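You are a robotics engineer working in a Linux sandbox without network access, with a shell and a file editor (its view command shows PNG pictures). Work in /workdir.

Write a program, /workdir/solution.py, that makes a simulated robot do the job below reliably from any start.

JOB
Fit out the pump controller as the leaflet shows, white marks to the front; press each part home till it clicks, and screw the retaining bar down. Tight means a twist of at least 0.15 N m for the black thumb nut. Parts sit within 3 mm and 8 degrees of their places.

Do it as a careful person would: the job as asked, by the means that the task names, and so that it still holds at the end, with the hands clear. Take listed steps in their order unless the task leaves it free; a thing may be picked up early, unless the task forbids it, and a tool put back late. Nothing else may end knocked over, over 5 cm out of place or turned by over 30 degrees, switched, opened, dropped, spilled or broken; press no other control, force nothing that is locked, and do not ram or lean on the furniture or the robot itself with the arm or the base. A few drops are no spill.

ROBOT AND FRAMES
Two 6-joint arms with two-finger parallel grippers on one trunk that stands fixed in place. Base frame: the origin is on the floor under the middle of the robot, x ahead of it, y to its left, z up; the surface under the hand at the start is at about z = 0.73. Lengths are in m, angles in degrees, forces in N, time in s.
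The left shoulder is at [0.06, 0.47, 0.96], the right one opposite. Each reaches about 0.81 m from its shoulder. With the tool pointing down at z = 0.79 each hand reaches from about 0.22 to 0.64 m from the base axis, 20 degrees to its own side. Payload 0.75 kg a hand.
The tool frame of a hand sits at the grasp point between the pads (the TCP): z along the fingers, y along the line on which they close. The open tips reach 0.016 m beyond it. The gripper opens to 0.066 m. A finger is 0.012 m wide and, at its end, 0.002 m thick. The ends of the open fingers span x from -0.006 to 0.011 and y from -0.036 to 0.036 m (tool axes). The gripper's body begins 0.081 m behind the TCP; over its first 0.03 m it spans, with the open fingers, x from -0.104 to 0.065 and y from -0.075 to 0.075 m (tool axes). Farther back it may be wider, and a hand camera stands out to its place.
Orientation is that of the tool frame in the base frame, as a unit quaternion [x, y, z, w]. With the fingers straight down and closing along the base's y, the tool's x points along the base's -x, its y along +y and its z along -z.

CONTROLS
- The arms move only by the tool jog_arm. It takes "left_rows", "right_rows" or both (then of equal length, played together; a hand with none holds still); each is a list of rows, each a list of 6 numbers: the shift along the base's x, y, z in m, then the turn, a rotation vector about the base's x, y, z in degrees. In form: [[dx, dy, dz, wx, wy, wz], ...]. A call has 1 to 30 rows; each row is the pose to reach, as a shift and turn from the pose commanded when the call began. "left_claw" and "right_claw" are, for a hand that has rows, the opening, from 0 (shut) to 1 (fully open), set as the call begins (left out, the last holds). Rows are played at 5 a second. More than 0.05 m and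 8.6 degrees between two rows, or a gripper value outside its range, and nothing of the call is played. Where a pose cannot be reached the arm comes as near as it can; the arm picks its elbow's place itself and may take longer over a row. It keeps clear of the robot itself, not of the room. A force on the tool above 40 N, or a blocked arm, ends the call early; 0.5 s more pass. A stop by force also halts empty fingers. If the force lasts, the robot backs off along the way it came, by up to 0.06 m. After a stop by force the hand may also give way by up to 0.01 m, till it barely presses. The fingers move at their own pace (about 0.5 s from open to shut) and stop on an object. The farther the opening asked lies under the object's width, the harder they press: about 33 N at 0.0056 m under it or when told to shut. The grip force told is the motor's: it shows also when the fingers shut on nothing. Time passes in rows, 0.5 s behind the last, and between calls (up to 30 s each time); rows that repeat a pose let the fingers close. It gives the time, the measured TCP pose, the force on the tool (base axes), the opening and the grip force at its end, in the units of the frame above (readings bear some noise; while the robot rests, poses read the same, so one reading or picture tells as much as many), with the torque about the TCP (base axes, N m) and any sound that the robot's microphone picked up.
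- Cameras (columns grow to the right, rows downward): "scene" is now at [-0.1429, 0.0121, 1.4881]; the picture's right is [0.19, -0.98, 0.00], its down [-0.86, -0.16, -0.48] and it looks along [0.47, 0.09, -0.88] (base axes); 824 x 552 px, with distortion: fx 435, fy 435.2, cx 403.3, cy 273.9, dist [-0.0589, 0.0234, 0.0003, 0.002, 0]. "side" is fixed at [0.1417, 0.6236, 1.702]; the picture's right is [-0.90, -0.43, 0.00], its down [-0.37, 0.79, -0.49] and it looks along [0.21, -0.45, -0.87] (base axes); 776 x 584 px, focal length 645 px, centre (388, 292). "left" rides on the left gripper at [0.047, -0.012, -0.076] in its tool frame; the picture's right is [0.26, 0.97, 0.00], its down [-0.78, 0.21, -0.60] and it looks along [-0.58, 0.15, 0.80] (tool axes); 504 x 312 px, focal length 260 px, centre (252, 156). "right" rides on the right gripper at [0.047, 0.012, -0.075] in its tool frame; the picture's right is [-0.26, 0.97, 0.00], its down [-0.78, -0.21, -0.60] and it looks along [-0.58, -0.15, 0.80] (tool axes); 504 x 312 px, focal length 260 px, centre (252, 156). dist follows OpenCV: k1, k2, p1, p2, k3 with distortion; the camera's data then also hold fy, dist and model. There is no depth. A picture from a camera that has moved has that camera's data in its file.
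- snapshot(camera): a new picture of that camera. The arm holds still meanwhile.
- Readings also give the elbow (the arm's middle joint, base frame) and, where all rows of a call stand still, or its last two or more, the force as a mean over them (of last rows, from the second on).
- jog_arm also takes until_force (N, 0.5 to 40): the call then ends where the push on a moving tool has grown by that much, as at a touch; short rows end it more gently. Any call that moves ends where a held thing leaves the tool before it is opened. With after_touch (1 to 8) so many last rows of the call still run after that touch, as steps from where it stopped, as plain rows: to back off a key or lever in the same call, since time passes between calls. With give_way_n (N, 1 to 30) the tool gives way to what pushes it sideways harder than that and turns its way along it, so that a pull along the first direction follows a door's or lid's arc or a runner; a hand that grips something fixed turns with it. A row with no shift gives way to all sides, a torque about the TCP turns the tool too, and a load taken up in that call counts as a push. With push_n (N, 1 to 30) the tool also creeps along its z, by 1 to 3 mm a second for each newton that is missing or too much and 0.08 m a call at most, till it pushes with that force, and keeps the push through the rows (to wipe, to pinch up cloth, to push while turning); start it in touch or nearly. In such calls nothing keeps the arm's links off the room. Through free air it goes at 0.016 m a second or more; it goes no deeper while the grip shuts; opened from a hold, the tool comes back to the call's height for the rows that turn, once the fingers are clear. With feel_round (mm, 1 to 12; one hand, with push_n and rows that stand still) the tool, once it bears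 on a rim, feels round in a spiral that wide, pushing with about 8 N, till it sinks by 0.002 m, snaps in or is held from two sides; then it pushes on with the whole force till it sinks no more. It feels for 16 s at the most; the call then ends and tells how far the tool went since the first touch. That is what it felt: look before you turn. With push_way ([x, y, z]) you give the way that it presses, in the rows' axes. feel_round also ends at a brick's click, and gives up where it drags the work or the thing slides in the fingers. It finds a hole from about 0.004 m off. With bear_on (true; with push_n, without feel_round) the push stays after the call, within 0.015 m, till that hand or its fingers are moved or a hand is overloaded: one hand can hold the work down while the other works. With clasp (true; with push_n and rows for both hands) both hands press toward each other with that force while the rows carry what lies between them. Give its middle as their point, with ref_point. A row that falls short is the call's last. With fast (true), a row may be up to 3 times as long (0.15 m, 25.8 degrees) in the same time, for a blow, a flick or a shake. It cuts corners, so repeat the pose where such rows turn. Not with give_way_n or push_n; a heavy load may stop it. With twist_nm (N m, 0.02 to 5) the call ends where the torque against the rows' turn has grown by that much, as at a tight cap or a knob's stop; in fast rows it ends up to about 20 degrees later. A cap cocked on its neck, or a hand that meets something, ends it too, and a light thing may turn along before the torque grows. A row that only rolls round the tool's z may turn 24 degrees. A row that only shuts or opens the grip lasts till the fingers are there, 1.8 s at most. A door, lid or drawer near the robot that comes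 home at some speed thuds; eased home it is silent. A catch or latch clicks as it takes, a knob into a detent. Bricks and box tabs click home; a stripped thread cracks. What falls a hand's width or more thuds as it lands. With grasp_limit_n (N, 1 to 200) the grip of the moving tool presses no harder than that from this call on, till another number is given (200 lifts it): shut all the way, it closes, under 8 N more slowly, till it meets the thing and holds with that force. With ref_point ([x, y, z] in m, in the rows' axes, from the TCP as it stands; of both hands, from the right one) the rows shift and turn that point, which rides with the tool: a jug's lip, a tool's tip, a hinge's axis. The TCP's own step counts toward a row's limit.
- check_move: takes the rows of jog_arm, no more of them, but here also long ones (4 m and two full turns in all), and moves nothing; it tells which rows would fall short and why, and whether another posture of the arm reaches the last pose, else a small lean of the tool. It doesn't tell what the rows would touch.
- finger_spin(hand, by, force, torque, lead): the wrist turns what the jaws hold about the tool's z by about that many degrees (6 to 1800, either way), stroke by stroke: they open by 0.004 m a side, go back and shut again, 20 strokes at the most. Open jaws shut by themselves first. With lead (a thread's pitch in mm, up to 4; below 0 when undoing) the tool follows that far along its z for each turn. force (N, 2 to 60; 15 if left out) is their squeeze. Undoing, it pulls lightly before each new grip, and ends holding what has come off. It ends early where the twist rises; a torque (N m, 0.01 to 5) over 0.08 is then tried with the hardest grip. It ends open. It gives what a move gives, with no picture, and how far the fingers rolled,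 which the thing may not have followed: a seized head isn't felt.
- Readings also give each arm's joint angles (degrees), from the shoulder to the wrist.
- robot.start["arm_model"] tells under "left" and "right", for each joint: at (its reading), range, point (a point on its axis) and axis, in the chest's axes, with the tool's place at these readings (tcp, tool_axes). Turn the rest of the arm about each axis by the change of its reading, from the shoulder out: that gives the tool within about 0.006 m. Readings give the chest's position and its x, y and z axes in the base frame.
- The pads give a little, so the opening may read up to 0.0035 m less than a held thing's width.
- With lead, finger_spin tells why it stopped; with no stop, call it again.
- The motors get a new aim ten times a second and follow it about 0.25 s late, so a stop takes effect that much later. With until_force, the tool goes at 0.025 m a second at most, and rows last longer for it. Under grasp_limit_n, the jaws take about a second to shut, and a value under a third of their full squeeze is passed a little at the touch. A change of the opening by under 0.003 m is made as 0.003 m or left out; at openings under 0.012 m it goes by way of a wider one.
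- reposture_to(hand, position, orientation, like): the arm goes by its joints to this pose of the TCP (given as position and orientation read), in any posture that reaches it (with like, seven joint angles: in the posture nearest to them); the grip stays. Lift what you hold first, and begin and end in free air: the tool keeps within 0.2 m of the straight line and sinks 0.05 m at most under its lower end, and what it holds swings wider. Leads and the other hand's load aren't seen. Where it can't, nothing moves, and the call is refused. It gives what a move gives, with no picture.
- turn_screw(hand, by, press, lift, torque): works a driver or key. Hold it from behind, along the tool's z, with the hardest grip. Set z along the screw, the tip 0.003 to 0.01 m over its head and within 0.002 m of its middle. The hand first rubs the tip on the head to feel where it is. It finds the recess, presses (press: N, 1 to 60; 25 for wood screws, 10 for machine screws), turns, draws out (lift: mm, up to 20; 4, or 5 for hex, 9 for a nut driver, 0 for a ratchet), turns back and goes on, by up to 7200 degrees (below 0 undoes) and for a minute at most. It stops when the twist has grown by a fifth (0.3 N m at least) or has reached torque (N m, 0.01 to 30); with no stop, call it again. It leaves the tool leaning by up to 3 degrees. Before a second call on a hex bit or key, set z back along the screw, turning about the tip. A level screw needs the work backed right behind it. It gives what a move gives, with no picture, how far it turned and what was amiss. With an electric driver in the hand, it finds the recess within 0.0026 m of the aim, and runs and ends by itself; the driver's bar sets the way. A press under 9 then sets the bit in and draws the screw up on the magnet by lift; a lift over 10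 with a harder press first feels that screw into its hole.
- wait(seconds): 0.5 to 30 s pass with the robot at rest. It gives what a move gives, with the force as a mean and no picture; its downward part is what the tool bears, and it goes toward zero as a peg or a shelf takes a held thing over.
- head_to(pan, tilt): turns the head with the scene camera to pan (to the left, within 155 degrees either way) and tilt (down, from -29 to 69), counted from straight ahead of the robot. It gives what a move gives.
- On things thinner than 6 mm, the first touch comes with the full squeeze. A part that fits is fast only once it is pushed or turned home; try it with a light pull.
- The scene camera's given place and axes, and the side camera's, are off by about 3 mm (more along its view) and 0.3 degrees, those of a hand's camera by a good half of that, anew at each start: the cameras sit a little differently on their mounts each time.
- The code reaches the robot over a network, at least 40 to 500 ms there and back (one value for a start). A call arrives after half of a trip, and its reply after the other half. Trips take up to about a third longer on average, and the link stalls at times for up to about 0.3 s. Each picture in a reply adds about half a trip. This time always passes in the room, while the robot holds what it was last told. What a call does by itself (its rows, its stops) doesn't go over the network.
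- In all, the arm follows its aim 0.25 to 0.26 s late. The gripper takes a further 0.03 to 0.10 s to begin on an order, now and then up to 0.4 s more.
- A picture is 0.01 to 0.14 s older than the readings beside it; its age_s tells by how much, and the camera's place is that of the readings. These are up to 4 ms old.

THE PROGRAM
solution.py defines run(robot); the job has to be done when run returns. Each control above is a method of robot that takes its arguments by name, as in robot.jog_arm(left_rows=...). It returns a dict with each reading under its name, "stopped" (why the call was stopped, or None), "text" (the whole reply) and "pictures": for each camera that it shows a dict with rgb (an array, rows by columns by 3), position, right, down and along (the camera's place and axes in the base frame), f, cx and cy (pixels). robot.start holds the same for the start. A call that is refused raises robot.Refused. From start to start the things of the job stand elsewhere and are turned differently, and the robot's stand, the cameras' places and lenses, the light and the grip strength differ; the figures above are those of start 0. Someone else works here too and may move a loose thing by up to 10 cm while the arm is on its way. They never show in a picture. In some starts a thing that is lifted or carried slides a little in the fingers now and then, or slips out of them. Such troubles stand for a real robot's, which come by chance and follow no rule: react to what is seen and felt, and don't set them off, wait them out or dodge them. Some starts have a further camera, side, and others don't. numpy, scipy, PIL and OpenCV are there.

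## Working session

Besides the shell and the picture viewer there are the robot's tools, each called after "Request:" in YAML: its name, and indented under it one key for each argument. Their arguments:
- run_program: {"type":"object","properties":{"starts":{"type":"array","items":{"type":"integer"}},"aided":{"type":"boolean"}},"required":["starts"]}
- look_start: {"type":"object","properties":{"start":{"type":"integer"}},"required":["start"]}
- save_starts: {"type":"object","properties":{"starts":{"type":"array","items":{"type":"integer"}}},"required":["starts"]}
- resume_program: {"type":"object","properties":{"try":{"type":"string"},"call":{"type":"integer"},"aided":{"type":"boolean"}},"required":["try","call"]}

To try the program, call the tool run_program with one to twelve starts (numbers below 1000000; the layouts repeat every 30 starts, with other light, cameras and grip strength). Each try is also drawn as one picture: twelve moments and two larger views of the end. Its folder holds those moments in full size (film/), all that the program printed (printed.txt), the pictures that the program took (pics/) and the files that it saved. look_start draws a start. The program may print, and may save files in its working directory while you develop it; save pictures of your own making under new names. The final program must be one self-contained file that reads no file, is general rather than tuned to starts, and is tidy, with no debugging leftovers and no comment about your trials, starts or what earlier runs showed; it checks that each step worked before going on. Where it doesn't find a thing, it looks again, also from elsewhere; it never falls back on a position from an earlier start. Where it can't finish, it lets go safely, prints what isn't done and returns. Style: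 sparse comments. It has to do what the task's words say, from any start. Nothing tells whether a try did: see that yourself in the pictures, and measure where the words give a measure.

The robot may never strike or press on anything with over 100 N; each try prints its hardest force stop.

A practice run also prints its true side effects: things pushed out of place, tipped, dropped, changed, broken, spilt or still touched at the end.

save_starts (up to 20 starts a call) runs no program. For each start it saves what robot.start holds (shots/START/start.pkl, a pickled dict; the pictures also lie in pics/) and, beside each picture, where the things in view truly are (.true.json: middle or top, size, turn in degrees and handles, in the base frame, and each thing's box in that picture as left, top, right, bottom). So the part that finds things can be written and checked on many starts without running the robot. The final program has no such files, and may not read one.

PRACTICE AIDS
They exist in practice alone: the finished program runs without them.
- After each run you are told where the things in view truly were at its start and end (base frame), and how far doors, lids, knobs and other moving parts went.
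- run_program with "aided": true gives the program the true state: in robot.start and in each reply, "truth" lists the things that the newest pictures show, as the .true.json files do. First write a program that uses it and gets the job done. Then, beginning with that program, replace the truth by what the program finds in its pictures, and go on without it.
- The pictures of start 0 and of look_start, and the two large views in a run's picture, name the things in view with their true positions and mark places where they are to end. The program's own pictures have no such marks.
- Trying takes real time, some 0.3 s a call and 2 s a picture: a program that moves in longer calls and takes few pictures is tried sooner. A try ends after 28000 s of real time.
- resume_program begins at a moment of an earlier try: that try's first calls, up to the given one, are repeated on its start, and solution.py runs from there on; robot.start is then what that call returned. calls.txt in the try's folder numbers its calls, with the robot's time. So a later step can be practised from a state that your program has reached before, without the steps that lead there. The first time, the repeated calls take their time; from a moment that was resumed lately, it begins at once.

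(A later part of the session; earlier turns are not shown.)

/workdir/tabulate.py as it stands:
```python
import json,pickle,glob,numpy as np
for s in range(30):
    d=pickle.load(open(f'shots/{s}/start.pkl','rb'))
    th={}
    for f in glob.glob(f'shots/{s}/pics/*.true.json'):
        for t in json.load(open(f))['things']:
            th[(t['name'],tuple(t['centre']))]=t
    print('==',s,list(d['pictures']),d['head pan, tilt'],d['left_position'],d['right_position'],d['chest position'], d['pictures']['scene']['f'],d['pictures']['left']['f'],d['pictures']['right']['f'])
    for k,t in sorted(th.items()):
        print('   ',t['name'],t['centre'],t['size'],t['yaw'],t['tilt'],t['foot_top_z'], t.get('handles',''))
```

```bash
cd /workdir; sed -i "s/t\['size'\],t\['yaw'\],t\['tilt'\],t\['foot_top_z'\]/t.get('size'),t.get('yaw'),t.get('tilt'),t.get('foot_top_z'),[k for k in t if k not in ('name','centre','size','yaw','tilt','foot_top_z','box')]/" tabulate.py; python3 tabulate.py > table.txt; grep -E 'frame|leaflet|==' table.txt | cut -c1-110 | paste - - - | cut -c1-10,60-400 | head -0; python3 - <<'E'
import re
txt=open('/workdir/table.txt').read().split('==')[1:]
for t in txt:
    L=t.split('\n')
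    print(L[0].split()[0], end=' ')
    for l in L[1:]:
        if 'frame' in l or 'leaflet' in l: print(re.sub(r'\[0.(34|42).*?\]','',l.strip())[11:50],end=' | ')
    print(' '.join(l.split()[0][:3]+l.split(']')[2].split()[0]  for l in L[1:] if 'card' in l), len(L)-2)
E
grep -E 'supply' table.txt; grep -E 'None' table.txt;  grep -E 'relay|plug ' table.txt | grep -v ' 90 \['
```

```text
0 frame [0.392, 0.1, 0.807]  -90.0 0 [0.7 | leaflet [0.707, 0.328, 0.863]  -90.0 0  | bla-90.0 blu90.0 ora-90.0 red-90.0 yel-90.0 16
1 frame [0.492, 0.0, 0.807]  -90.0 0 [0.7 | bla-90.0 blu90.0 ora-90.0 red-90.0 yel-90.0 15
2 frame [0.392, 0.1, 0.807]  -90.0 0 [0.7 | leaflet [0.707, 0.328, 0.863]  -90.0 0  | bla-90.0 blu90.0 ora-90.0 red-90.0 yel-90.0 16
3 frame [0.592, 0.0, 0.807]  -90.0 0 [0.7 | bla-90.0 blu90.0 ora-90.0 red-90.0 yel-90.0 15
4 frame [0.392, 0.1, 0.807]  -90.0 0 [0.7 | leaflet [0.707, 0.328, 0.863]  -90.0 0  | bla-90.0 blu90.0 ora-90.0 red-90.0 yel-90.0 16
5 frame [0.392, 0.1, 0.807]  -90.0 0 [0.7 | leaflet [0.707, 0.328, 0.863]  -90.0 0  | bla-90.0 blu90.0 ora-90.0 red-90.0 yel-90.0 16
6 frame [0.592, 0.0, 0.807]  -90.0 0 [0.7 | bla-90.0 blu90.0 ora-90.0 red-90.0 yel-90.0 15
7 frame [0.392, 0.1, 0.807]  -90.0 0 [0.7 | leaflet [0.707, 0.328, 0.863]  -90.0 0  | bla-90.0 blu90.0 ora-90.0 red-90.0 yel-90.0 16
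8 frame [0.392, 0.15, 0.807]  -90.0 0 [0. | leaflet [0.707, 0.378, 0.863]  -90.0 0  | bla-90.0 blu90.0 ora-90.0 red-90.0 yel-90.0 16
9 frame [0.392, 0.0, 0.807]  -90.0 0 [0.7 | leaflet [0.707, 0.228, 0.863]  -90.0 0  | bla-90.0 blu90.0 ora-90.0 red-90.0 yel-90.0 16
10 frame [0.442, 0.0, 0.807]  -90.0 0 [0.7 | bla-90.0 blu90.0 ora-90.0 red-90.0 yel-90.0 15
11 frame [0.492, 0.0, 0.807]  -90.0 0 [0.7 | bla-90.0 blu90.0 ora-90.0 red-90.0 yel-90.0 15
12 frame [0.392, 0.05, 0.807]  -90.0 0 [0. | bla-90.0 blu90.0 ora-90.0 red-90.0 yel-90.0 15
13 frame [0.392, 0.1, 0.807]  -90.0 0 [0.7 | leaflet [0.707, 0.328, 0.863]  -90.0 0  | bla-90.0 blu90.0 ora-90.0 red-90.0 yel-90.0 16
14 frame [0.392, 0.2, 0.807]  -90.0 0 [0.7 | bla-90.0 blu90.0 ora-90.0 red-90.0 yel-90.0 15
15 frame [0.392, 0.15, 0.807]  -90.0 0 [0. | leaflet [0.707, 0.378, 0.863]  -90.0 0  | bla-90.0 blu90.0 ora-90.0 red-90.0 yel-90.0 16
16 frame [0.392, 0.1, 0.807]  -90.0 0 [0.7 | leaflet [0.707, 0.328, 0.863]  -90.0 0  | bla-90.0 blu90.0 ora-90.0 red-90.0 yel-90.0 16
17 frame [0.392, 0.15, 0.807]  -90.0 0 [0. | bla-90.0 blu90.0 ora-90.0 red-90.0 yel-90.0 15
18 frame [0.392, 0.1, 0.807]  -90.0 0 [0.7 | leaflet [0.707, 0.328, 0.863]  -90.0 0  | bla-90.0 blu90.0 ora-90.0 red-90.0 yel-90.0 16
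19 frame [0.392, 0.0, 0.807]  -90.0 0 [0.7 | leaflet [0.707, 0.228, 0.863]  -90.0 0  | bla-90.0 blu90.0 ora-90.0 red-90.0 yel-90.0 16
20 frame [0.392, 0.0, 0.807]  -90.0 0 [0.7 | bla-90.0 blu90.0 ora-90.0 red-90.0 yel-90.0 15
21 frame [0.592, 0.0, 0.807]  -90.0 0 [0.7 | bla-90.0 blu90.0 ora-90.0 red-90.0 yel-90.0 15
22 frame [0.392, 0.1, 0.807]  -90.0 0 [0.7 | bla-90.0 blu90.0 ora-90.0 red-90.0 yel-90.0 15
23 frame [0.392, 0.2, 0.807]  -90.0 0 [0.7 | leaflet [0.707, 0.428, 0.863]  -90.0 0  | bla-90.0 blu90.0 ora-90.0 red-90.0 yel-90.0 16
24 frame [0.392, 0.15, 0.807]  -90.0 0 [0. | leaflet [0.707, 0.378, 0.863]  -90.0 0  | bla-90.0 blu90.0 ora-90.0 red-90.0 yel-90.0 16
25 frame [0.392, 0.15, 0.807]  -90.0 0 [0. | leaflet [0.707, 0.378, 0.863]  -90.0 0  | bla-90.0 blu90.0 ora-90.0 red-90.0 yel-90.0 16
26 frame [0.392, 0.0, 0.807]  -90.0 0 [0.7 | leaflet [0.707, 0.228, 0.863]  -90.0 0  | bla-90.0 blu90.0 ora-90.0 red-90.0 yel-90.0 16
27 frame [0.392, 0.1, 0.807]  -90.0 0 [0.7 | bla-90.0 blu90.0 ora-90.0 red-90.0 yel-90.0 16
28 frame [0.392, 0.1, 0.807]  -90.0 0 [0.7 | leaflet [0.707, 0.328, 0.863]  -90.0 0  | bla-90.0 blu90.0 ora-90.0 red-90.0 yel-90.0 16
29 frame [0.392, 0.15, 0.807]  -90.0 0 [0. | leaflet [0.707, 0.378, 0.863]  -90.0 0  | bla-90.0 blu90.0 ora-90.0 red-90.0 yel-90.0 16
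    supply module [0.32, -0.301, 0.76] [0.04, 0.058, 0.063] -42.0 90 [0.74, 0.78] [] 
    supply module [0.472, -0.413, 0.76] [0.04, 0.058, 0.063] 73.0 90 [0.74, 0.78] [] 
    supply module [0.275, -0.327, 0.76] [0.04, 0.058, 0.063] -72.0 90 [0.74, 0.78] [] 
    supply module [0.679, -0.38, 0.772] [0.04, 0.058, 0.063] -64.0 2 [0.74, 0.805] [] 
    supply module [0.371, -0.352, 0.758] [0.04, 0.058, 0.063] -90.0 80 [0.729, 0.787] [] 
    supply module [0.499, -0.3, 0.76] [0.04, 0.058, 0.063] 29.0 90 [0.74, 0.78] [] 
    supply module [0.725, -0.41, 0.76] [0.04, 0.058, 0.063] 16.0 90 [0.74, 0.78] [] 
    supply module [0.472, -0.319, 0.772] [0.04, 0.058, 0.063] 88.0 3 [0.739, 0.804] [] 
    supply module [0.386, -0.274, 0.76] [0.04, 0.058, 0.063] -105.0 90 [0.74, 0.78] [] 
    supply module [0.551, -0.354, 0.755] [0.04, 0.058, 0.063] 0.0 79 [0.728, 0.782] [] 
    supply module [0.566, -0.398, 0.76] [0.04, 0.058, 0.063] -63.0 90 [0.74, 0.78] [] 
    supply module [0.513, -0.421, 0.772] [0.04, 0.058, 0.063] -96.0 2 [0.74, 0.804] [] 
    supply module [0.288, -0.332, 0.76] [0.04, 0.058, 0.063] -83.0 90 [0.74, 0.78] [] 
    supply module [0.41, -0.366, 0.756] [0.04, 0.058, 0.063] -90.0 97 [0.729, 0.783] [] 
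    supply module [0.521, -0.164, 0.76] [0.04, 0.058, 0.063] 19.0 90 [0.74, 0.78] [] 
    supply module [0.45, -0.287, 0.76] [0.04, 0.058, 0.063] -79.0 90 [0.74, 0.78] [] 
    supply module [0.362, -0.36, 0.756] [0.04, 0.058, 0.063] -90.0 86 [0.729, 0.783] [] 
    supply module [0.359, -0.277, 0.76] [0.04, 0.058, 0.063] -61.0 90 [0.74, 0.78] [] 
    supply module [0.54, -0.261, 0.758] [0.04, 0.058, 0.063] 0.0 100 [0.729, 0.786] [] 
    supply module [0.371, -0.391, 0.76] [0.04, 0.058, 0.063] 170.0 90 [0.74, 0.78] [] 
    supply module [0.491, -0.404, 0.76] [0.04, 0.058, 0.063] -1.0 90 [0.74, 0.78] [] 
    supply module [0.47, -0.396, 0.76] [0.04, 0.058, 0.063] -20.0 90 [0.74, 0.78] [] 
    supply module [0.422, -0.348, 0.759] [0.04, 0.058, 0.063] -90.0 84 [0.729, 0.788] [] 
    supply module [0.291, -0.221, 0.76] [0.04, 0.058, 0.063] -35.0 90 [0.74, 0.78] [] 
    supply module [0.343, -0.27, 0.76] [0.04, 0.058, 0.063] -50.0 90 [0.74, 0.78] [] 
    supply module [0.506, -0.305, 0.757] [0.04, 0.058, 0.063] -90.0 100 [0.729, 0.786] [] 
    supply module [0.45, -0.461, 0.756] [0.04, 0.058, 0.063] -90.0 78 [0.728, 0.783] [] 
    supply module [0.487, -0.35, 0.758] [0.04, 0.058, 0.063] -90.0 103 [0.729, 0.788] [] 
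    supply module [0.448, -0.374, 0.755] [0.04, 0.058, 0.063] -93.0 96 [0.729, 0.781] [] 
    supply module [0.293, -0.257, 0.76] [0.04, 0.058, 0.063] 83.0 90 [0.74, 0.78] [] 
    yellow measuring lead [0.662, -0.372, 0.732] None None None None ['corners', 'top_z'] 
    amber relay [0.376, -0.252, 0.762] [0.028, 0.021, 0.043] 104.0 3 [0.74, 0.784] [] 
    amber relay [0.452, -0.085, 0.762] [0.028, 0.021, 0.043] -90.0 0 [0.741, 0.784] [] 
    amber relay [0.439, -0.037, 0.762] [0.028, 0.021, 0.043] 39.0 5 [0.739, 0.785] [] 
    amber relay [0.452, -0.155, 0.762] [0.028, 0.021, 0.043] 0.0 0 [0.741, 0.784] [] 
```

View /workdir/v/m0.png

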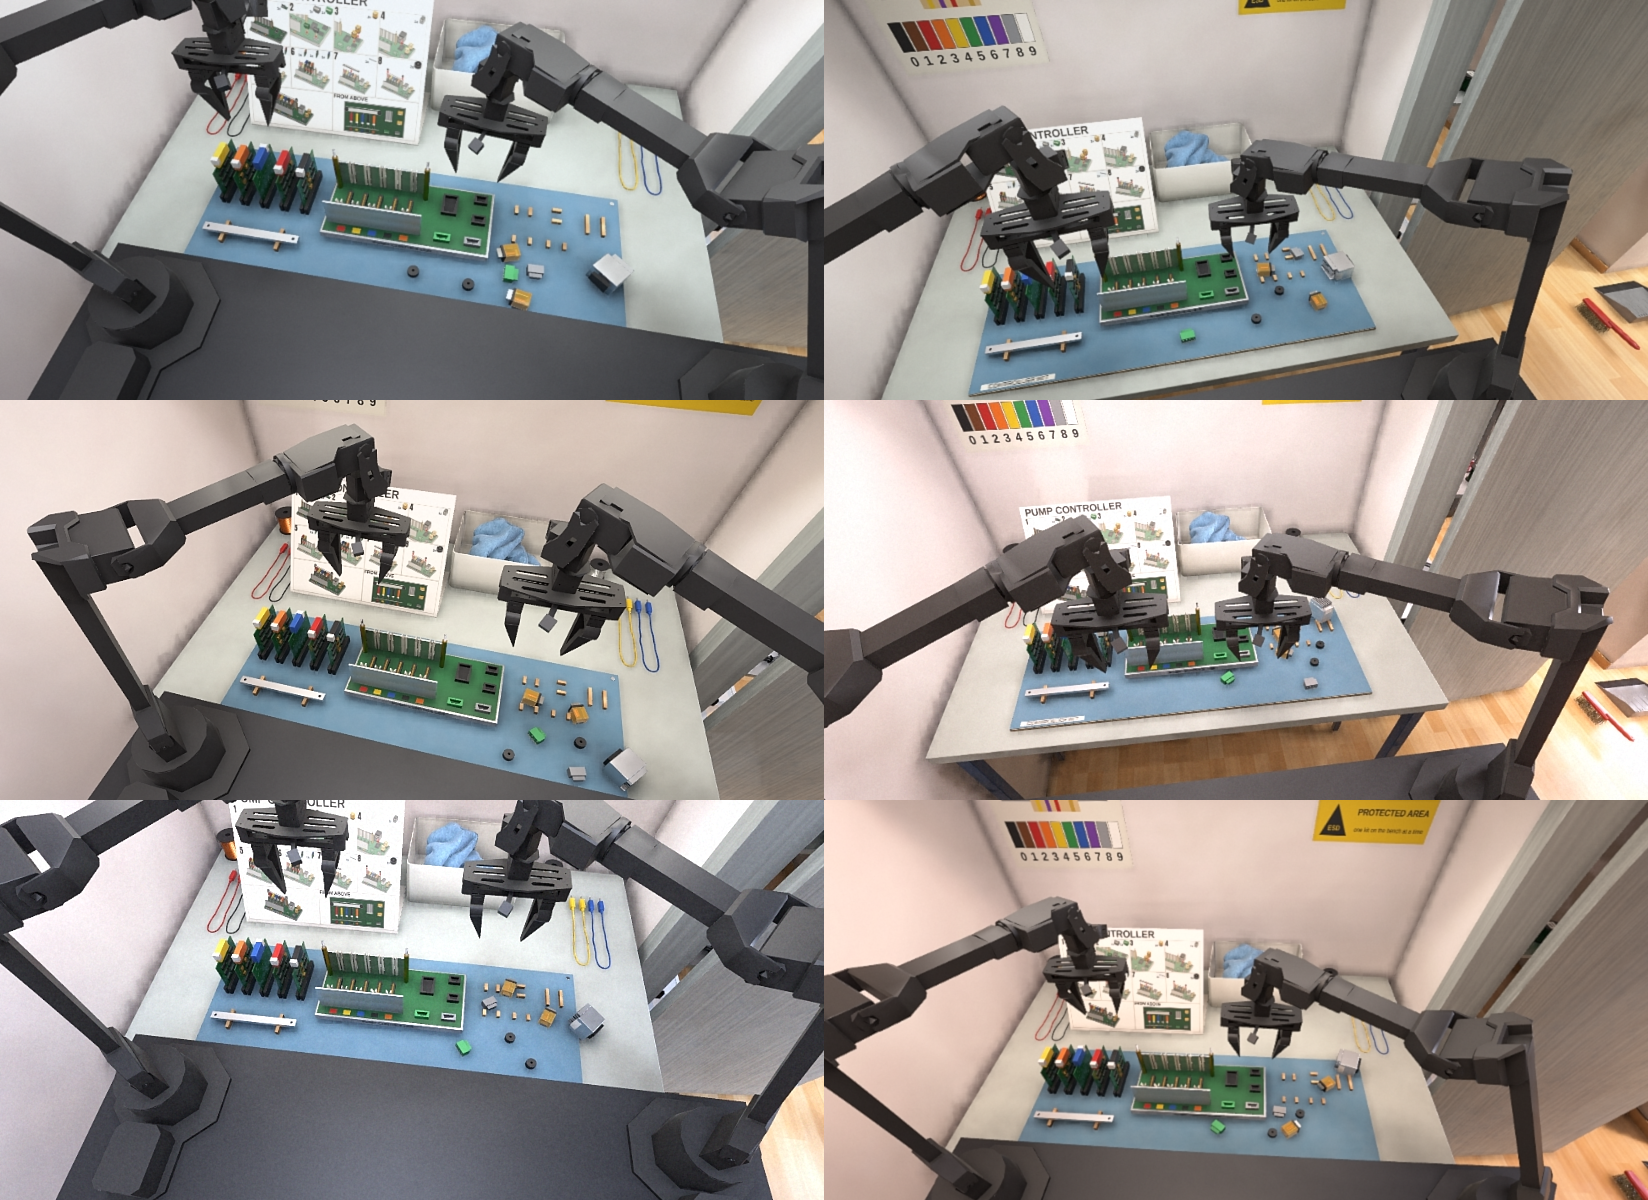

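```bash
cd /workdir; cat > lib0.py <<'E'
import numpy as np, cv2, pickle, json
from scipy.spatial.transform import Rotation as Rot

DOWN = np.array([[-1.,0,0],[0,1,0],[0,0,-1]])
def rz(a): return Rot.from_euler('z',a,degrees=True).as_matrix()
def ry(a): return Rot.from_euler('y',a,degrees=True).as_matrix()
def rx(a): return Rot.from_euler('x',a,degrees=True).as_matrix()

class Bot:
    def __init__(s, robot):
        s.r=robot; s.last=robot.start; s.log=[]
        s.cmd={h:s.pose(h) for h in ('left','right')}
    def pose(s,h):
        return np.array(s.last[h+'_position']), Rot.from_quat(s.last[h+'_orientation']).as_matrix()
    def goto(s,h,p=None,R=None,claw=None,step=0.03,astep=7,hold=0,**kw):
        p0,R0=s.cmd[h]
        p=p0 if p is None else np.array(p,float); R=R0 if R is None else R
        w=Rot.from_matrix(R@R0.T).as_rotvec(degrees=True)
        n=max(1,int(np.ceil(max(np.linalg.norm(p-p0)/step,np.linalg.norm(w)/astep))))
        k=0
        while k<n:
            m=min(28-hold,n-k)
            rows=[list((p-p0)*(i+1)/n)+list(w*(i+1)/n) for i in range(m)]
            rows+=[rows[-1]]*hold
            a={h+'_rows':[[float(x) for x in r] for r in rows]}
            if claw is not None: a[h+'_claw']=claw
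            s.last=s.r.jog_arm(**a,**kw)
            s.log.append(s.last)
            k+=m
        s.cmd[h]=(p,R)
        return s.last
    def snap(s,c):
        r=s.r.snapshot(camera=c); s.log.append(r); return r
E
cat lib0.py > solution.py; cat >> solution.py <<'E'

def run(robot):
    b=Bot(robot)
    r=b.goto('left',[0.45,0.33,1.0],ry(-35)@DOWN)
    print(r['text']); print(r.keys(), r['pictures'].keys())
    r=b.snap('left'); print(r['text']); print(r.keys())
    for p,a in (([0.56,0.42,0.96],-35),([0.56,0.33,0.96],-35),([0.56,0.23,0.96],-35),([0.55,0.23,0.91],-35),([0.55,0.33,0.91],-35),([0.55,0.42,0.91],-35)):
        r=b.goto('left',p,ry(a)@DOWN); print(r['text'])
        b.snap('left')
    b.goto('left',[0.35,0.55,1.05],DOWN)
    b.goto('right',[0.35,-0.45,1.05],DOWN)
    r=robot.head_to(pan=15,tilt=40); print(r['text'])
    b.snap('scene'); b.snap('side')
    r=robot.head_to(pan=5,tilt=55)
    b.snap('scene')
    for p in ([0.35,-0.05,0.9],[0.4,-0.05,0.85],[0.4,0.1,0.93],[0.32,0.1,0.93],[0.3,-0.13,0.82],[0.32,-0.28,0.84]):
        r=b.goto('right',[p[0],p[1],0.97],DOWN)
        r=b.goto('right',p,DOWN); print(r['text'])
        b.snap('right')
        r=b.goto('right',[p[0],p[1],0.97],DOWN)
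E
```

```text
(no output)
```

Request:
run_program:
  starts: [0]
  aided: true

```text
start 0: the program ran to its end; ended at 53 s after 45 calls; force stops 0; side effects: none; picture: runs/003_start0/film.png
truly, at the start (base frame, m): retaining bar middle [0.287, 0.41, 0.756], turned -90.0 degrees; red plug-in card middle [0.417, 0.364, 0.793], turned -90.0 degrees; yellow plug-in card middle [0.417, 0.499, 0.793], turned -90.0 degrees; blue plug-in card middle [0.417, 0.411, 0.793], turned 90.0 degrees; black plug-in card middle [0.417, 0.319, 0.793], turned -90.0 degrees; orange plug-in card middle [0.417, 0.454, 0.793], turned -90.0 degrees; supply module middle [0.32, -0.301, 0.76], turned -42.0 degrees; amber relay middle [0.338, -0.108, 0.75], turned 18.0 degrees; amber relay middle [0.241, -0.135, 0.75], turned -10.0 degrees; green terminal plug middle [0.292, -0.118, 0.748], turned 179.0 degrees; grey terminal plug middle [0.305, -0.164, 0.748], turned 92.0 degrees; black thumb nut middle [0.254, -0.039, 0.747], turned 102.0 degrees; black thumb nut middle [0.263, 0.069, 0.747], turned 46.0 degrees; controller frame middle [0.392, 0.1, 0.807], turned -90.0 degrees; controller kit board middle [0.362, 0.1, 0.745], turned -90.0 degrees; controller leaflet middle [0.707, 0.328, 0.863], turned -90.0 degrees
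truly, at the end (base frame, m): retaining bar middle [0.287, 0.41, 0.756], turned -90.0 degrees; red plug-in card middle [0.417, 0.364, 0.793], turned -90.0 degrees; yellow plug-in card middle [0.417, 0.499, 0.793], turned -90.0 degrees; blue plug-in card middle [0.417, 0.411, 0.793], turned 90.0 degrees; black plug-in card middle [0.417, 0.319, 0.793], turned -90.0 degrees; orange plug-in card middle [0.417, 0.454, 0.793], turned -90.0 degrees; supply module middle [0.32, -0.301, 0.76], turned -42.0 degrees; amber relay middle [0.338, -0.108, 0.75], turned 18.0 degrees; amber relay middle [0.241, -0.135, 0.75], turned -10.0 degrees; green terminal plug middle [0.292, -0.118, 0.748], turned 179.0 degrees; grey terminal plug middle [0.305, -0.164, 0.748], turned 92.0 degrees; black thumb nut middle [0.254, -0.039, 0.747], turned 102.0 degrees; black thumb nut middle [0.263, 0.069, 0.747], turned 46.0 degrees; blue measuring lead middle [0.661, -0.425, 0.732]; yellow measuring lead middle [0.662, -0.372, 0.732]; black measuring lead middle [0.661, 0.572, 0.732]
s: [[1.0, 0.0, 0.0], [0.0, 1.0, 0.0], [0.0, 0.0, 1.0]]
head pan, tilt: [5.0, 54.9]
time: 39.2
left_position: [0.3488, 0.5494, 1.0495]
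left_orientation: [0.0, 1.0, -0.006, -0.004]
left_force: [2.1, -0.5, -0.9]
left_ft_torque: [0.04, -0.09, -0.01]
left_finger_gap: 0.0659
left_grip_force: 0.1
left_joint angles: [-15.8, -10.8, 0.0, 104.0, 0.6, 87.5, -15.8]
left_elbow: [0.0619, 0.4711, 1.2662]
right_position: [0.3202, -0.0133, 0.937]
right_orientation: [-0.001, 1.0, 0.005, 0.004]
right_force: [0.5, 0.6, 3.4]
right_ft_torque: [-0.12, 0.15, 0.0]
right_finger_gap: 0.0659
right_grip_force: 0.0
right_joint angles: [60.4, 36.1, 0.0, 59.7, -0.1, 83.5, 60.3]
right_elbow: [0.171, -0.2749, 1.1669]
right joints allow a turn about the tool's z of: [110.0, -230.0]
chest position: [-0.0001, -0.0001, 0.9601]
chest axes: [[1.0, 0.0, 0.0], [0.0, 1.0, 0.0], [0.0, 0.0, 1.0]]
head pan, tilt: [5.0, 54.9]
time: 44.8
left_position: [0.3487, 0.5494, 1.05]
left_orientation: [0.0, 1.0, -0.006, -0.004]
left_force: [1.0, 0.1, -0.3]
left_ft_torque: [0.05, -0.06, 0.0]
left_finger_gap: 0.0659
left_grip_force: 0.1
left_joint angles: [-15.8, -10.8, 0.0, 103.9, 0.6, 87.5, -15.8]
left_elbow: [0.0619, 0.4711, 1.2662]
right_position: [0.2983, -0.2467, 0.8307]
right_orientation: [0.002, 1.0, 0.007, 0.006]
right_force: [0.4, 0.5, 3.2]
right_ft_torque: [-0.13, 0.1, 0.02]
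right_finger_gap: 0.0659
right_grip_force: 0.0
right_joint angles: [43.1, 10.4, 0.0, 125.1, 0.2, 43.6, 43.1]
right_elbow: [0.142, -0.393, 1.2439]
right joints allow a turn about the tool's z of: [130.0, -210.0]
chest position: [-0.0001, -0.0001, 0.9601]
chest axes: [[1.0, 0.0, 0.0], [0.0, 1.0, 0.0], [0.0, 0.0, 1.0]]
head pan, tilt: [5.0, 54.9]
time: 50.6
left_position: [0.3488, 0.5492, 1.0503]
left_orientation: [0.0, 1.0, -0.006, -0.004]
left_force: [0.7, 0.1, -0.7]
left_ft_torque: [0.03, -0.02, 0.01]
left_finger_gap: 0.0659
left_grip_force: 0.0
left_joint angles: [-15.8, -10.9, 0.0, 103.9, 0.6, 87.6, -15.8]
left_elbow: [0.0619, 0.4711, 1.2662]
right_position: [0.3187, -0.3958, 0.8497]
right_orientation: [0.0, 1.0, 0.008, 0.004]
right_force: [0.8, 0.2, 3.2]
right_ft_torque: [-0.07, 0.11, 0.06]
right_finger_gap: 0.0659
right_grip_force: 0.0
right_joint angles: [15.4, -1.1, 0.0, 136.0, 1.1, 44.4, 14.7]
right_elbow: [0.112, -0.456, 1.2613]
right joints allow a turn about the tool's z of: [160.0, -190.0]
chest position: [-0.0001, -0.0001, 0.9601]
chest axes: [[1.0, 0.0, 0.0], [0.0, 1.0, 0.0], [0.0, 0.0, 1.0]]
head pan, tilt: [5.0, 54.9]
```

```bash
cd /workdir; ls runs/003_start0 runs/003_start0/pics; head -60 runs/003_start0/printed.txt; grep -vE 'chest|head pan|left_|elbow|torque|gap|grip' runs/003_start0/printed.txt | tail -45; cat runs/003_start0/calls.txt | cut -c1-200 | head -20
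```

```text
runs/003_start0:
calls.txt
film
film.png
pics
printed.txt
solution.py

runs/003_start0/pics:
000_left.json
000_left.png
000_right.json
000_right.png
000_scene.json
000_scene.png
000_side.json
000_side.png
002_left.json
002_left.png
004_left.json
004_left.png
007_left.json
007_left.png
009_left.json
009_left.png
011_left.json
011_left.png
013_left.json
013_left.png
016_left.json
016_left.png
021_scene.json
021_scene.png
022_side.json
022_side.png
024_scene.json
024_scene.png
027_right.json
027_right.png
032_right.json
032_right.png
037_right.json
037_right.png
042_right.json
042_right.png
047_right.json
047_right.png
052_right.json
052_right.png
time: 1.9
left_position: [0.449, 0.3293, 1.0047]
left_orientation: [0.0, 0.953, -0.003, 0.302]
left_force: [1.7, 0.7, 2.9]
left_ft_torque: [0.05, 0.11, 0.05]
left_finger_gap: 0.0659
left_grip_force: 0.0
left_joint angles: [26.9, -6.8, 0.0, 115.6, -22.7, 41.2, 40.0]
left_elbow: [0.081, 0.4591, 1.265]
right_position: [0.3515, -0.0184, 0.9642]
right_orientation: [-0.002, 1.0, -0.008, -0.004]
right_force: [2.7, 3.6, 2.0]
right_ft_torque: [-0.12, 0.12, 0.02]
right_finger_gap: 0.0659
right_grip_force: 0.0
right_joint angles: [57.2, 40.8, 0.0, 46.2, -0.1, 94.0, 56.9]
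right_elbow: [0.191, -0.2672, 1.1482]
left joints allow a turn about the tool's z of: [210.0, -130.0]
chest position: [-0.0001, -0.0001, 0.9601]
chest axes: [[1.0, 0.0, 0.0], [0.0, 1.0, 0.0], [0.0, 0.0, 1.0]]
head pan, tilt: [10.7, 61.2]
dict_keys(['stopped', 'text', 'time', 'left_position', 'left_orientation', 'left_force', 'left_ft_torque', 'left_finger_gap', 'left_grip_force', 'left_joint angles', 'left_elbow', 'right_position', 'right_orientation', 'right_force', 'right_ft_torque', 'right_finger_gap', 'right_grip_force', 'right_joint angles', 'right_elbow', "left joints allow a turn about the tool's z of", 'chest position', 'chest axes', 'head pan, tilt', 'truth', 'pictures']) dict_keys([])
taken
dict_keys(['stopped', 'text', 'taken', 'truth', 'pictures'])
time: 3.9
left_position: [0.5534, 0.4228, 0.9544]
left_orientation: [0.004, 0.956, -0.002, 0.295]
left_force: [-6.8, 0.4, -0.1]
left_ft_torque: [0.09, 0.2, 0.01]
left_finger_gap: 0.0659
left_grip_force: 0.0
left_joint angles: [6.9, 10.1, 0.0, 104.6, -6.8, 31.4, 11.2]
left_elbow: [0.17, 0.457, 1.245]
right_position: [0.3515, -0.0185, 0.9641]
right_orientation: [-0.002, 1.0, -0.008, -0.004]
right_force: [0.9, 2.9, 1.8]
right_ft_torque: [-0.08, 0.08, -0.01]
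right_finger_gap: 0.0659
right_grip_force: 0.1
right_joint angles: [57.2, 40.8, 0.0, 46.2, -0.1, 94.0, 56.9]
right_elbow: [0.191, -0.2672, 1.1482]
left joints allow a turn about the tool's z of: [180.0, -160.0]
chest position: [-0.0001, -0.0001, 0.9601]
chest axes: [[1.0, 0.0, 0.0], [0.0, 1.0, 0.0], [0.0, 0.0, 1.0]]
head pan, tilt: [10.7, 61.2]
time: 5.4
left_position: [0.557, 0.3291, 0.9577]
left_orientation: [0.005, 0.955, -0.004, 0.297]
left_force: [-7.1, 2.4, 0.0]
left_ft_torque: [-0.15, -0.08, 0.01]
left_finger_gap: 0.0659
left_grip_force: 0.2
left_joint angles: [19.9, 14.1, 0.0, 98.4, -18.3, 35.9, 31.1]
left_elbow: [0.1831, 0.425, 1.237]
right_position: [0.3514, -0.0185, 0.964]
right_orientation: [-0.002, 1.0, -0.008, -0.004]
right_force: [2.6, 2.2, 1.6]
right_ft_torque: [-0.1, 0.12, -0.01]
right_finger_gap: 0.0659
right_grip_force: 0.0
right_orientation: [-0.002, 1.0, -0.008, -0.004]
right_force: [1.4, 1.2, 0.9]
right_joint angles: [57.2, 40.8, 0.0, 46.3, -0.1, 94.0, 56.9]
left joints allow a turn about the tool's z of: [190.0, -160.0]
time: 20.1
right_position: [0.3491, -0.45, 1.0556]
right_orientation: [0.0, 1.0, 0.007, -0.007]
right_force: [3.1, 0.6, 0.7]
right_joint angles: [3.4, -12.6, 0.0, 104.6, 0.9, 88.8, 3.3]
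time: 27.2
right_position: [0.3502, -0.0487, 0.9088]
right_orientation: [0.0, 1.0, 0.005, 0.003]
right_force: [0.0, 0.3, 2.8]
right_joint angles: [55.4, 33.8, 0.0, 69.1, 0.0, 76.3, 55.4]
right joints allow a turn about the tool's z of: [120.0, -230.0]
time: 31.4
right_position: [0.3992, -0.0509, 0.8592]
right_orientation: [0.003, 1.0, 0.004, 0.004]
right_force: [1.2, 0.8, 2.4]
right_joint angles: [51.0, 42.9, 0.0, 62.7, 0.0, 73.8, 51.2]
right joints allow a turn about the tool's z of: [120.0, -220.0]
time: 35.4
right_position: [0.398, -0.0147, 0.9279]
right_orientation: [0.0, 1.0, 0.001, 0.0]
right_force: [6.1, 7.2, 1.0]
right_joint angles: [53.4, 49.8, 0.0, 36.4, 0.0, 93.7, 53.4]
right joints allow a turn about the tool's z of: [120.0, -220.0]
time: 39.2
right_position: [0.3202, -0.0133, 0.937]
right_orientation: [-0.001, 1.0, 0.005, 0.004]
right_force: [0.5, 0.6, 3.4]
right_joint angles: [60.4, 36.1, 0.0, 59.7, -0.1, 83.5, 60.3]
right joints allow a turn about the tool's z of: [110.0, -230.0]
time: 44.8
right_position: [0.2983, -0.2467, 0.8307]
right_orientation: [0.002, 1.0, 0.007, 0.006]
right_force: [0.4, 0.5, 3.2]
right_joint angles: [43.1, 10.4, 0.0, 125.1, 0.2, 43.6, 43.1]
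right joints allow a turn about the tool's z of: [130.0, -210.0]
time: 50.6
right_position: [0.3187, -0.3958, 0.8497]
right_orientation: [0.0, 1.0, 0.008, 0.004]
right_force: [0.8, 0.2, 3.2]
right_joint angles: [15.4, -1.1, 0.0, 136.0, 1.1, 44.4, 14.7]
right joints allow a turn about the tool's z of: [160.0, -190.0]
1 1.9 s jog_arm
2 2.1 s snapshot
3 3.9 s jog_arm
4 4.1 s snapshot
5 5.4 s jog_arm
6 5.7 s snapshot
7 7.3 s jog_arm
8 7.5 s snapshot
9 8.6 s jog_arm
10 8.8 s snapshot
11 10.4 s jog_arm
12 10.6 s snapshot
13 12.0 s jog_arm
14 12.2 s snapshot
15 15.0 s jog_arm
16 18.7 s jog_arm
17 20.1 s head_to
18 20.3 s snapshot
19 20.6 s snapshot
20 22.1 s head_to
```

```bash
cd /workdir; cat > mont.py <<'E'
import sys,cv2,numpy as np
# mont.py out cols scale files...
out,cols,sc=sys.argv[1],int(sys.argv[2]),float(sys.argv[3])
ims=[]
for f in sys.argv[4:]:
    i=cv2.imread(f); i=cv2.resize(i,None,fx=sc,fy=sc,interpolation=cv2.INTER_CUBIC)
    cv2.putText(i,f.split('/')[-1][:-4],(4,14),0,0.5,(0,255,255),1); ims.append(i)
h=max(i.shape[0] for i in ims); w=max(i.shape[1] for i in ims)
ims=[cv2.copyMakeBorder(i,0,h-i.shape[0],0,w-i.shape[1],0) for i in ims]
while len(ims)%cols: ims.append(np.zeros_like(ims[0]))
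cv2.imwrite(out,np.vstack([np.hstack(ims[k:k+cols]) for k in range(0,len(ims),cols)]))
E
P=runs/003_start0/pics; python3 - <<'E'
import cv2,numpy as np
P='/workdir/runs/003_start0/pics/'
ims=[cv2.resize(cv2.imread(P+f'{k:03d}_left.png')[::-1,::-1],None,fx=1.6,fy=1.6,interpolation=cv2.INTER_CUBIC) for k in (2,4,7,9,11,16)]
cv2.imwrite('/workdir/v/a.png',np.vstack([np.hstack(ims[j*2:j*2+2]) for j in range(3)]))
E
```

```text
(no output)
```

View /workdir/v/a.png

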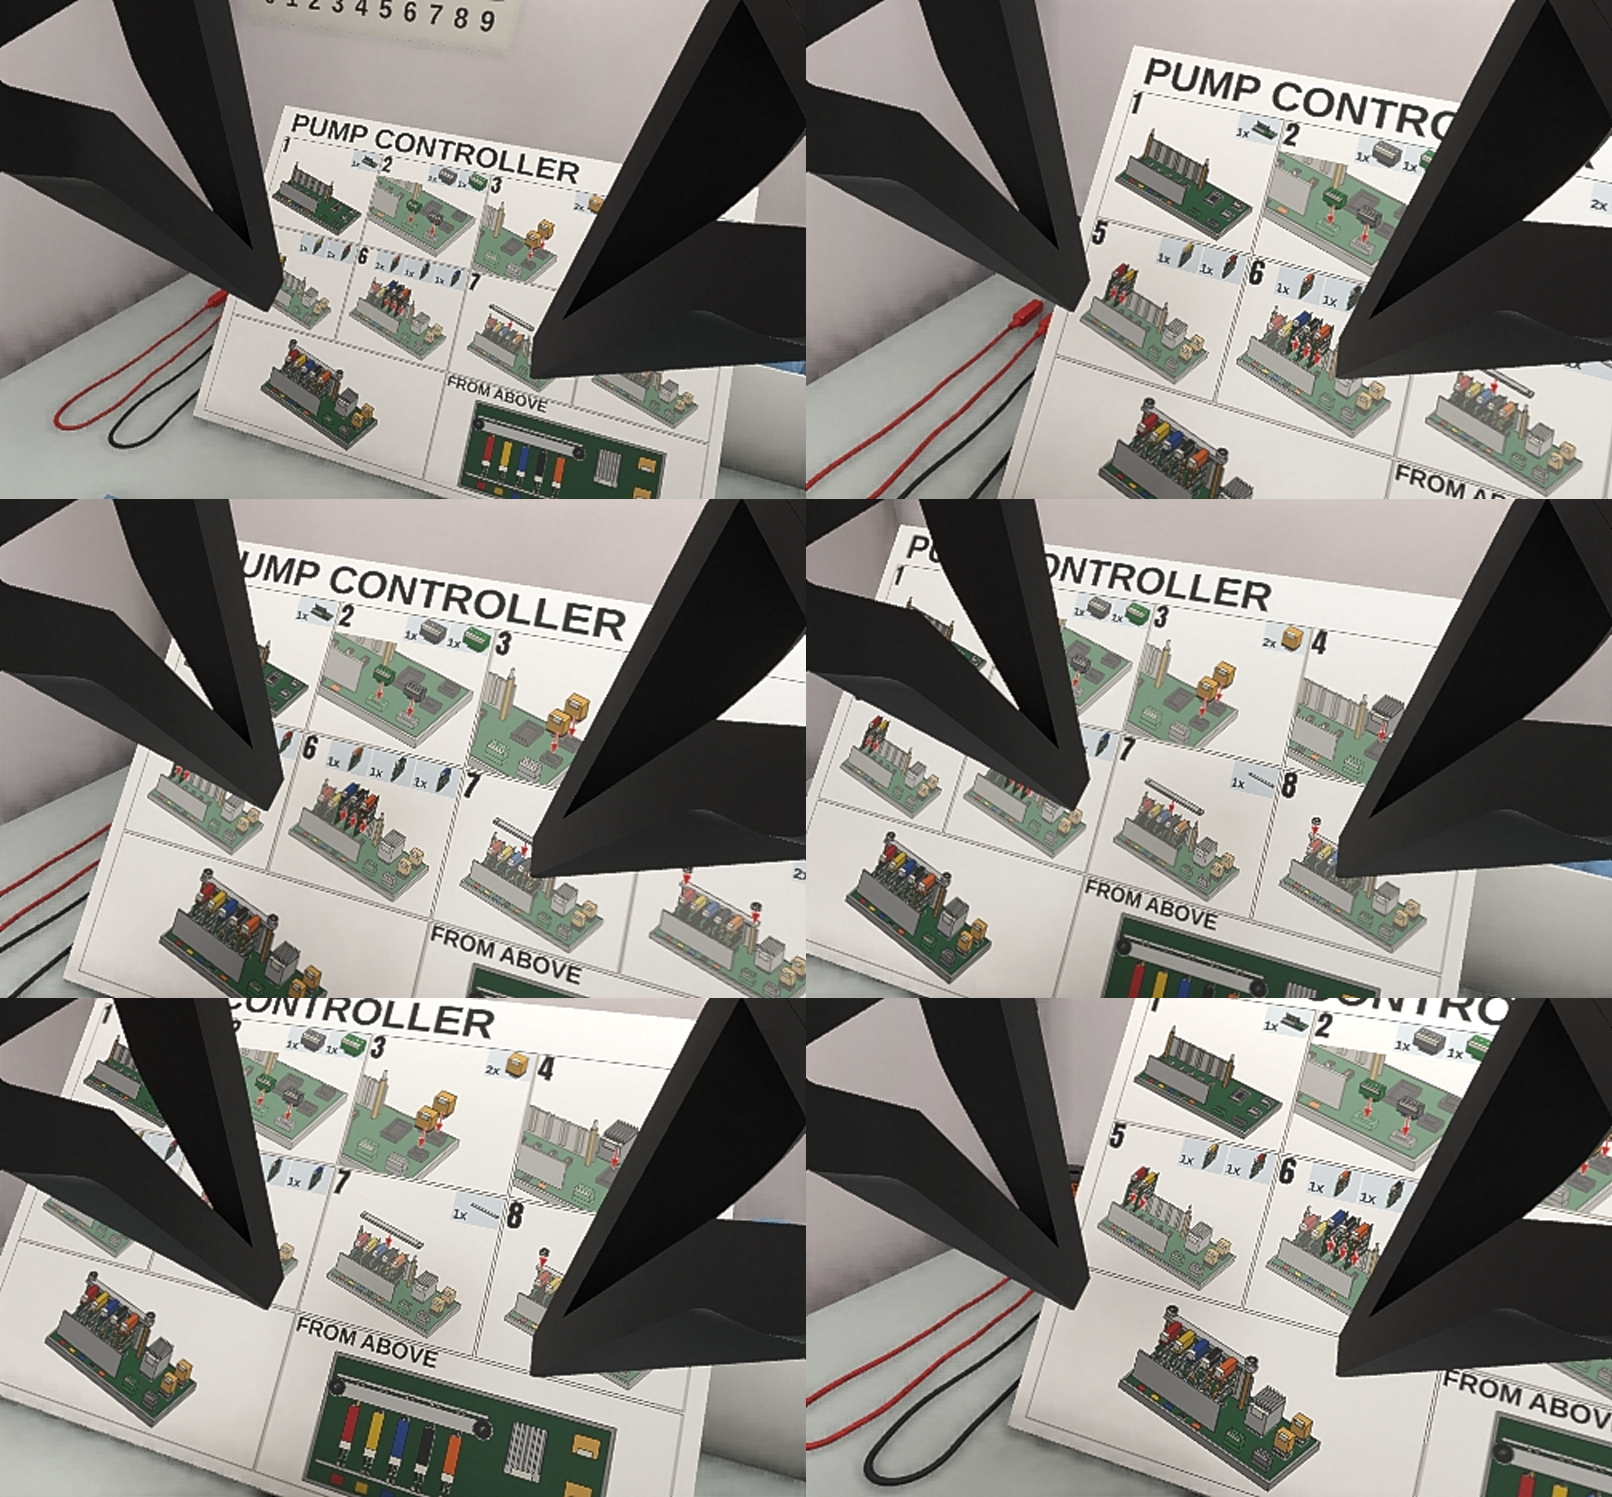

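```bash
cd /workdir; python3 - <<'E'
import cv2,numpy as np
P='/workdir/runs/003_start0/pics/'
ims=[cv2.resize(cv2.imread(P+f'{k:03d}_right.png')[::-1,::-1],None,fx=1.6,fy=1.6,interpolation=cv2.INTER_CUBIC) for k in (27,32,37,42,47,52)]
cv2.imwrite('/workdir/v/a.png',np.vstack([np.hstack(ims[j*2:j*2+2]) for j in range(3)]))
i=cv2.imread(P+'024_scene.png'); cv2.imwrite('/workdir/v/b.png',cv2.resize(i[120:400,140:680],None,fx=3,fy=3,interpolation=cv2.INTER_CUBIC))
E
```

```text
(no output)
```

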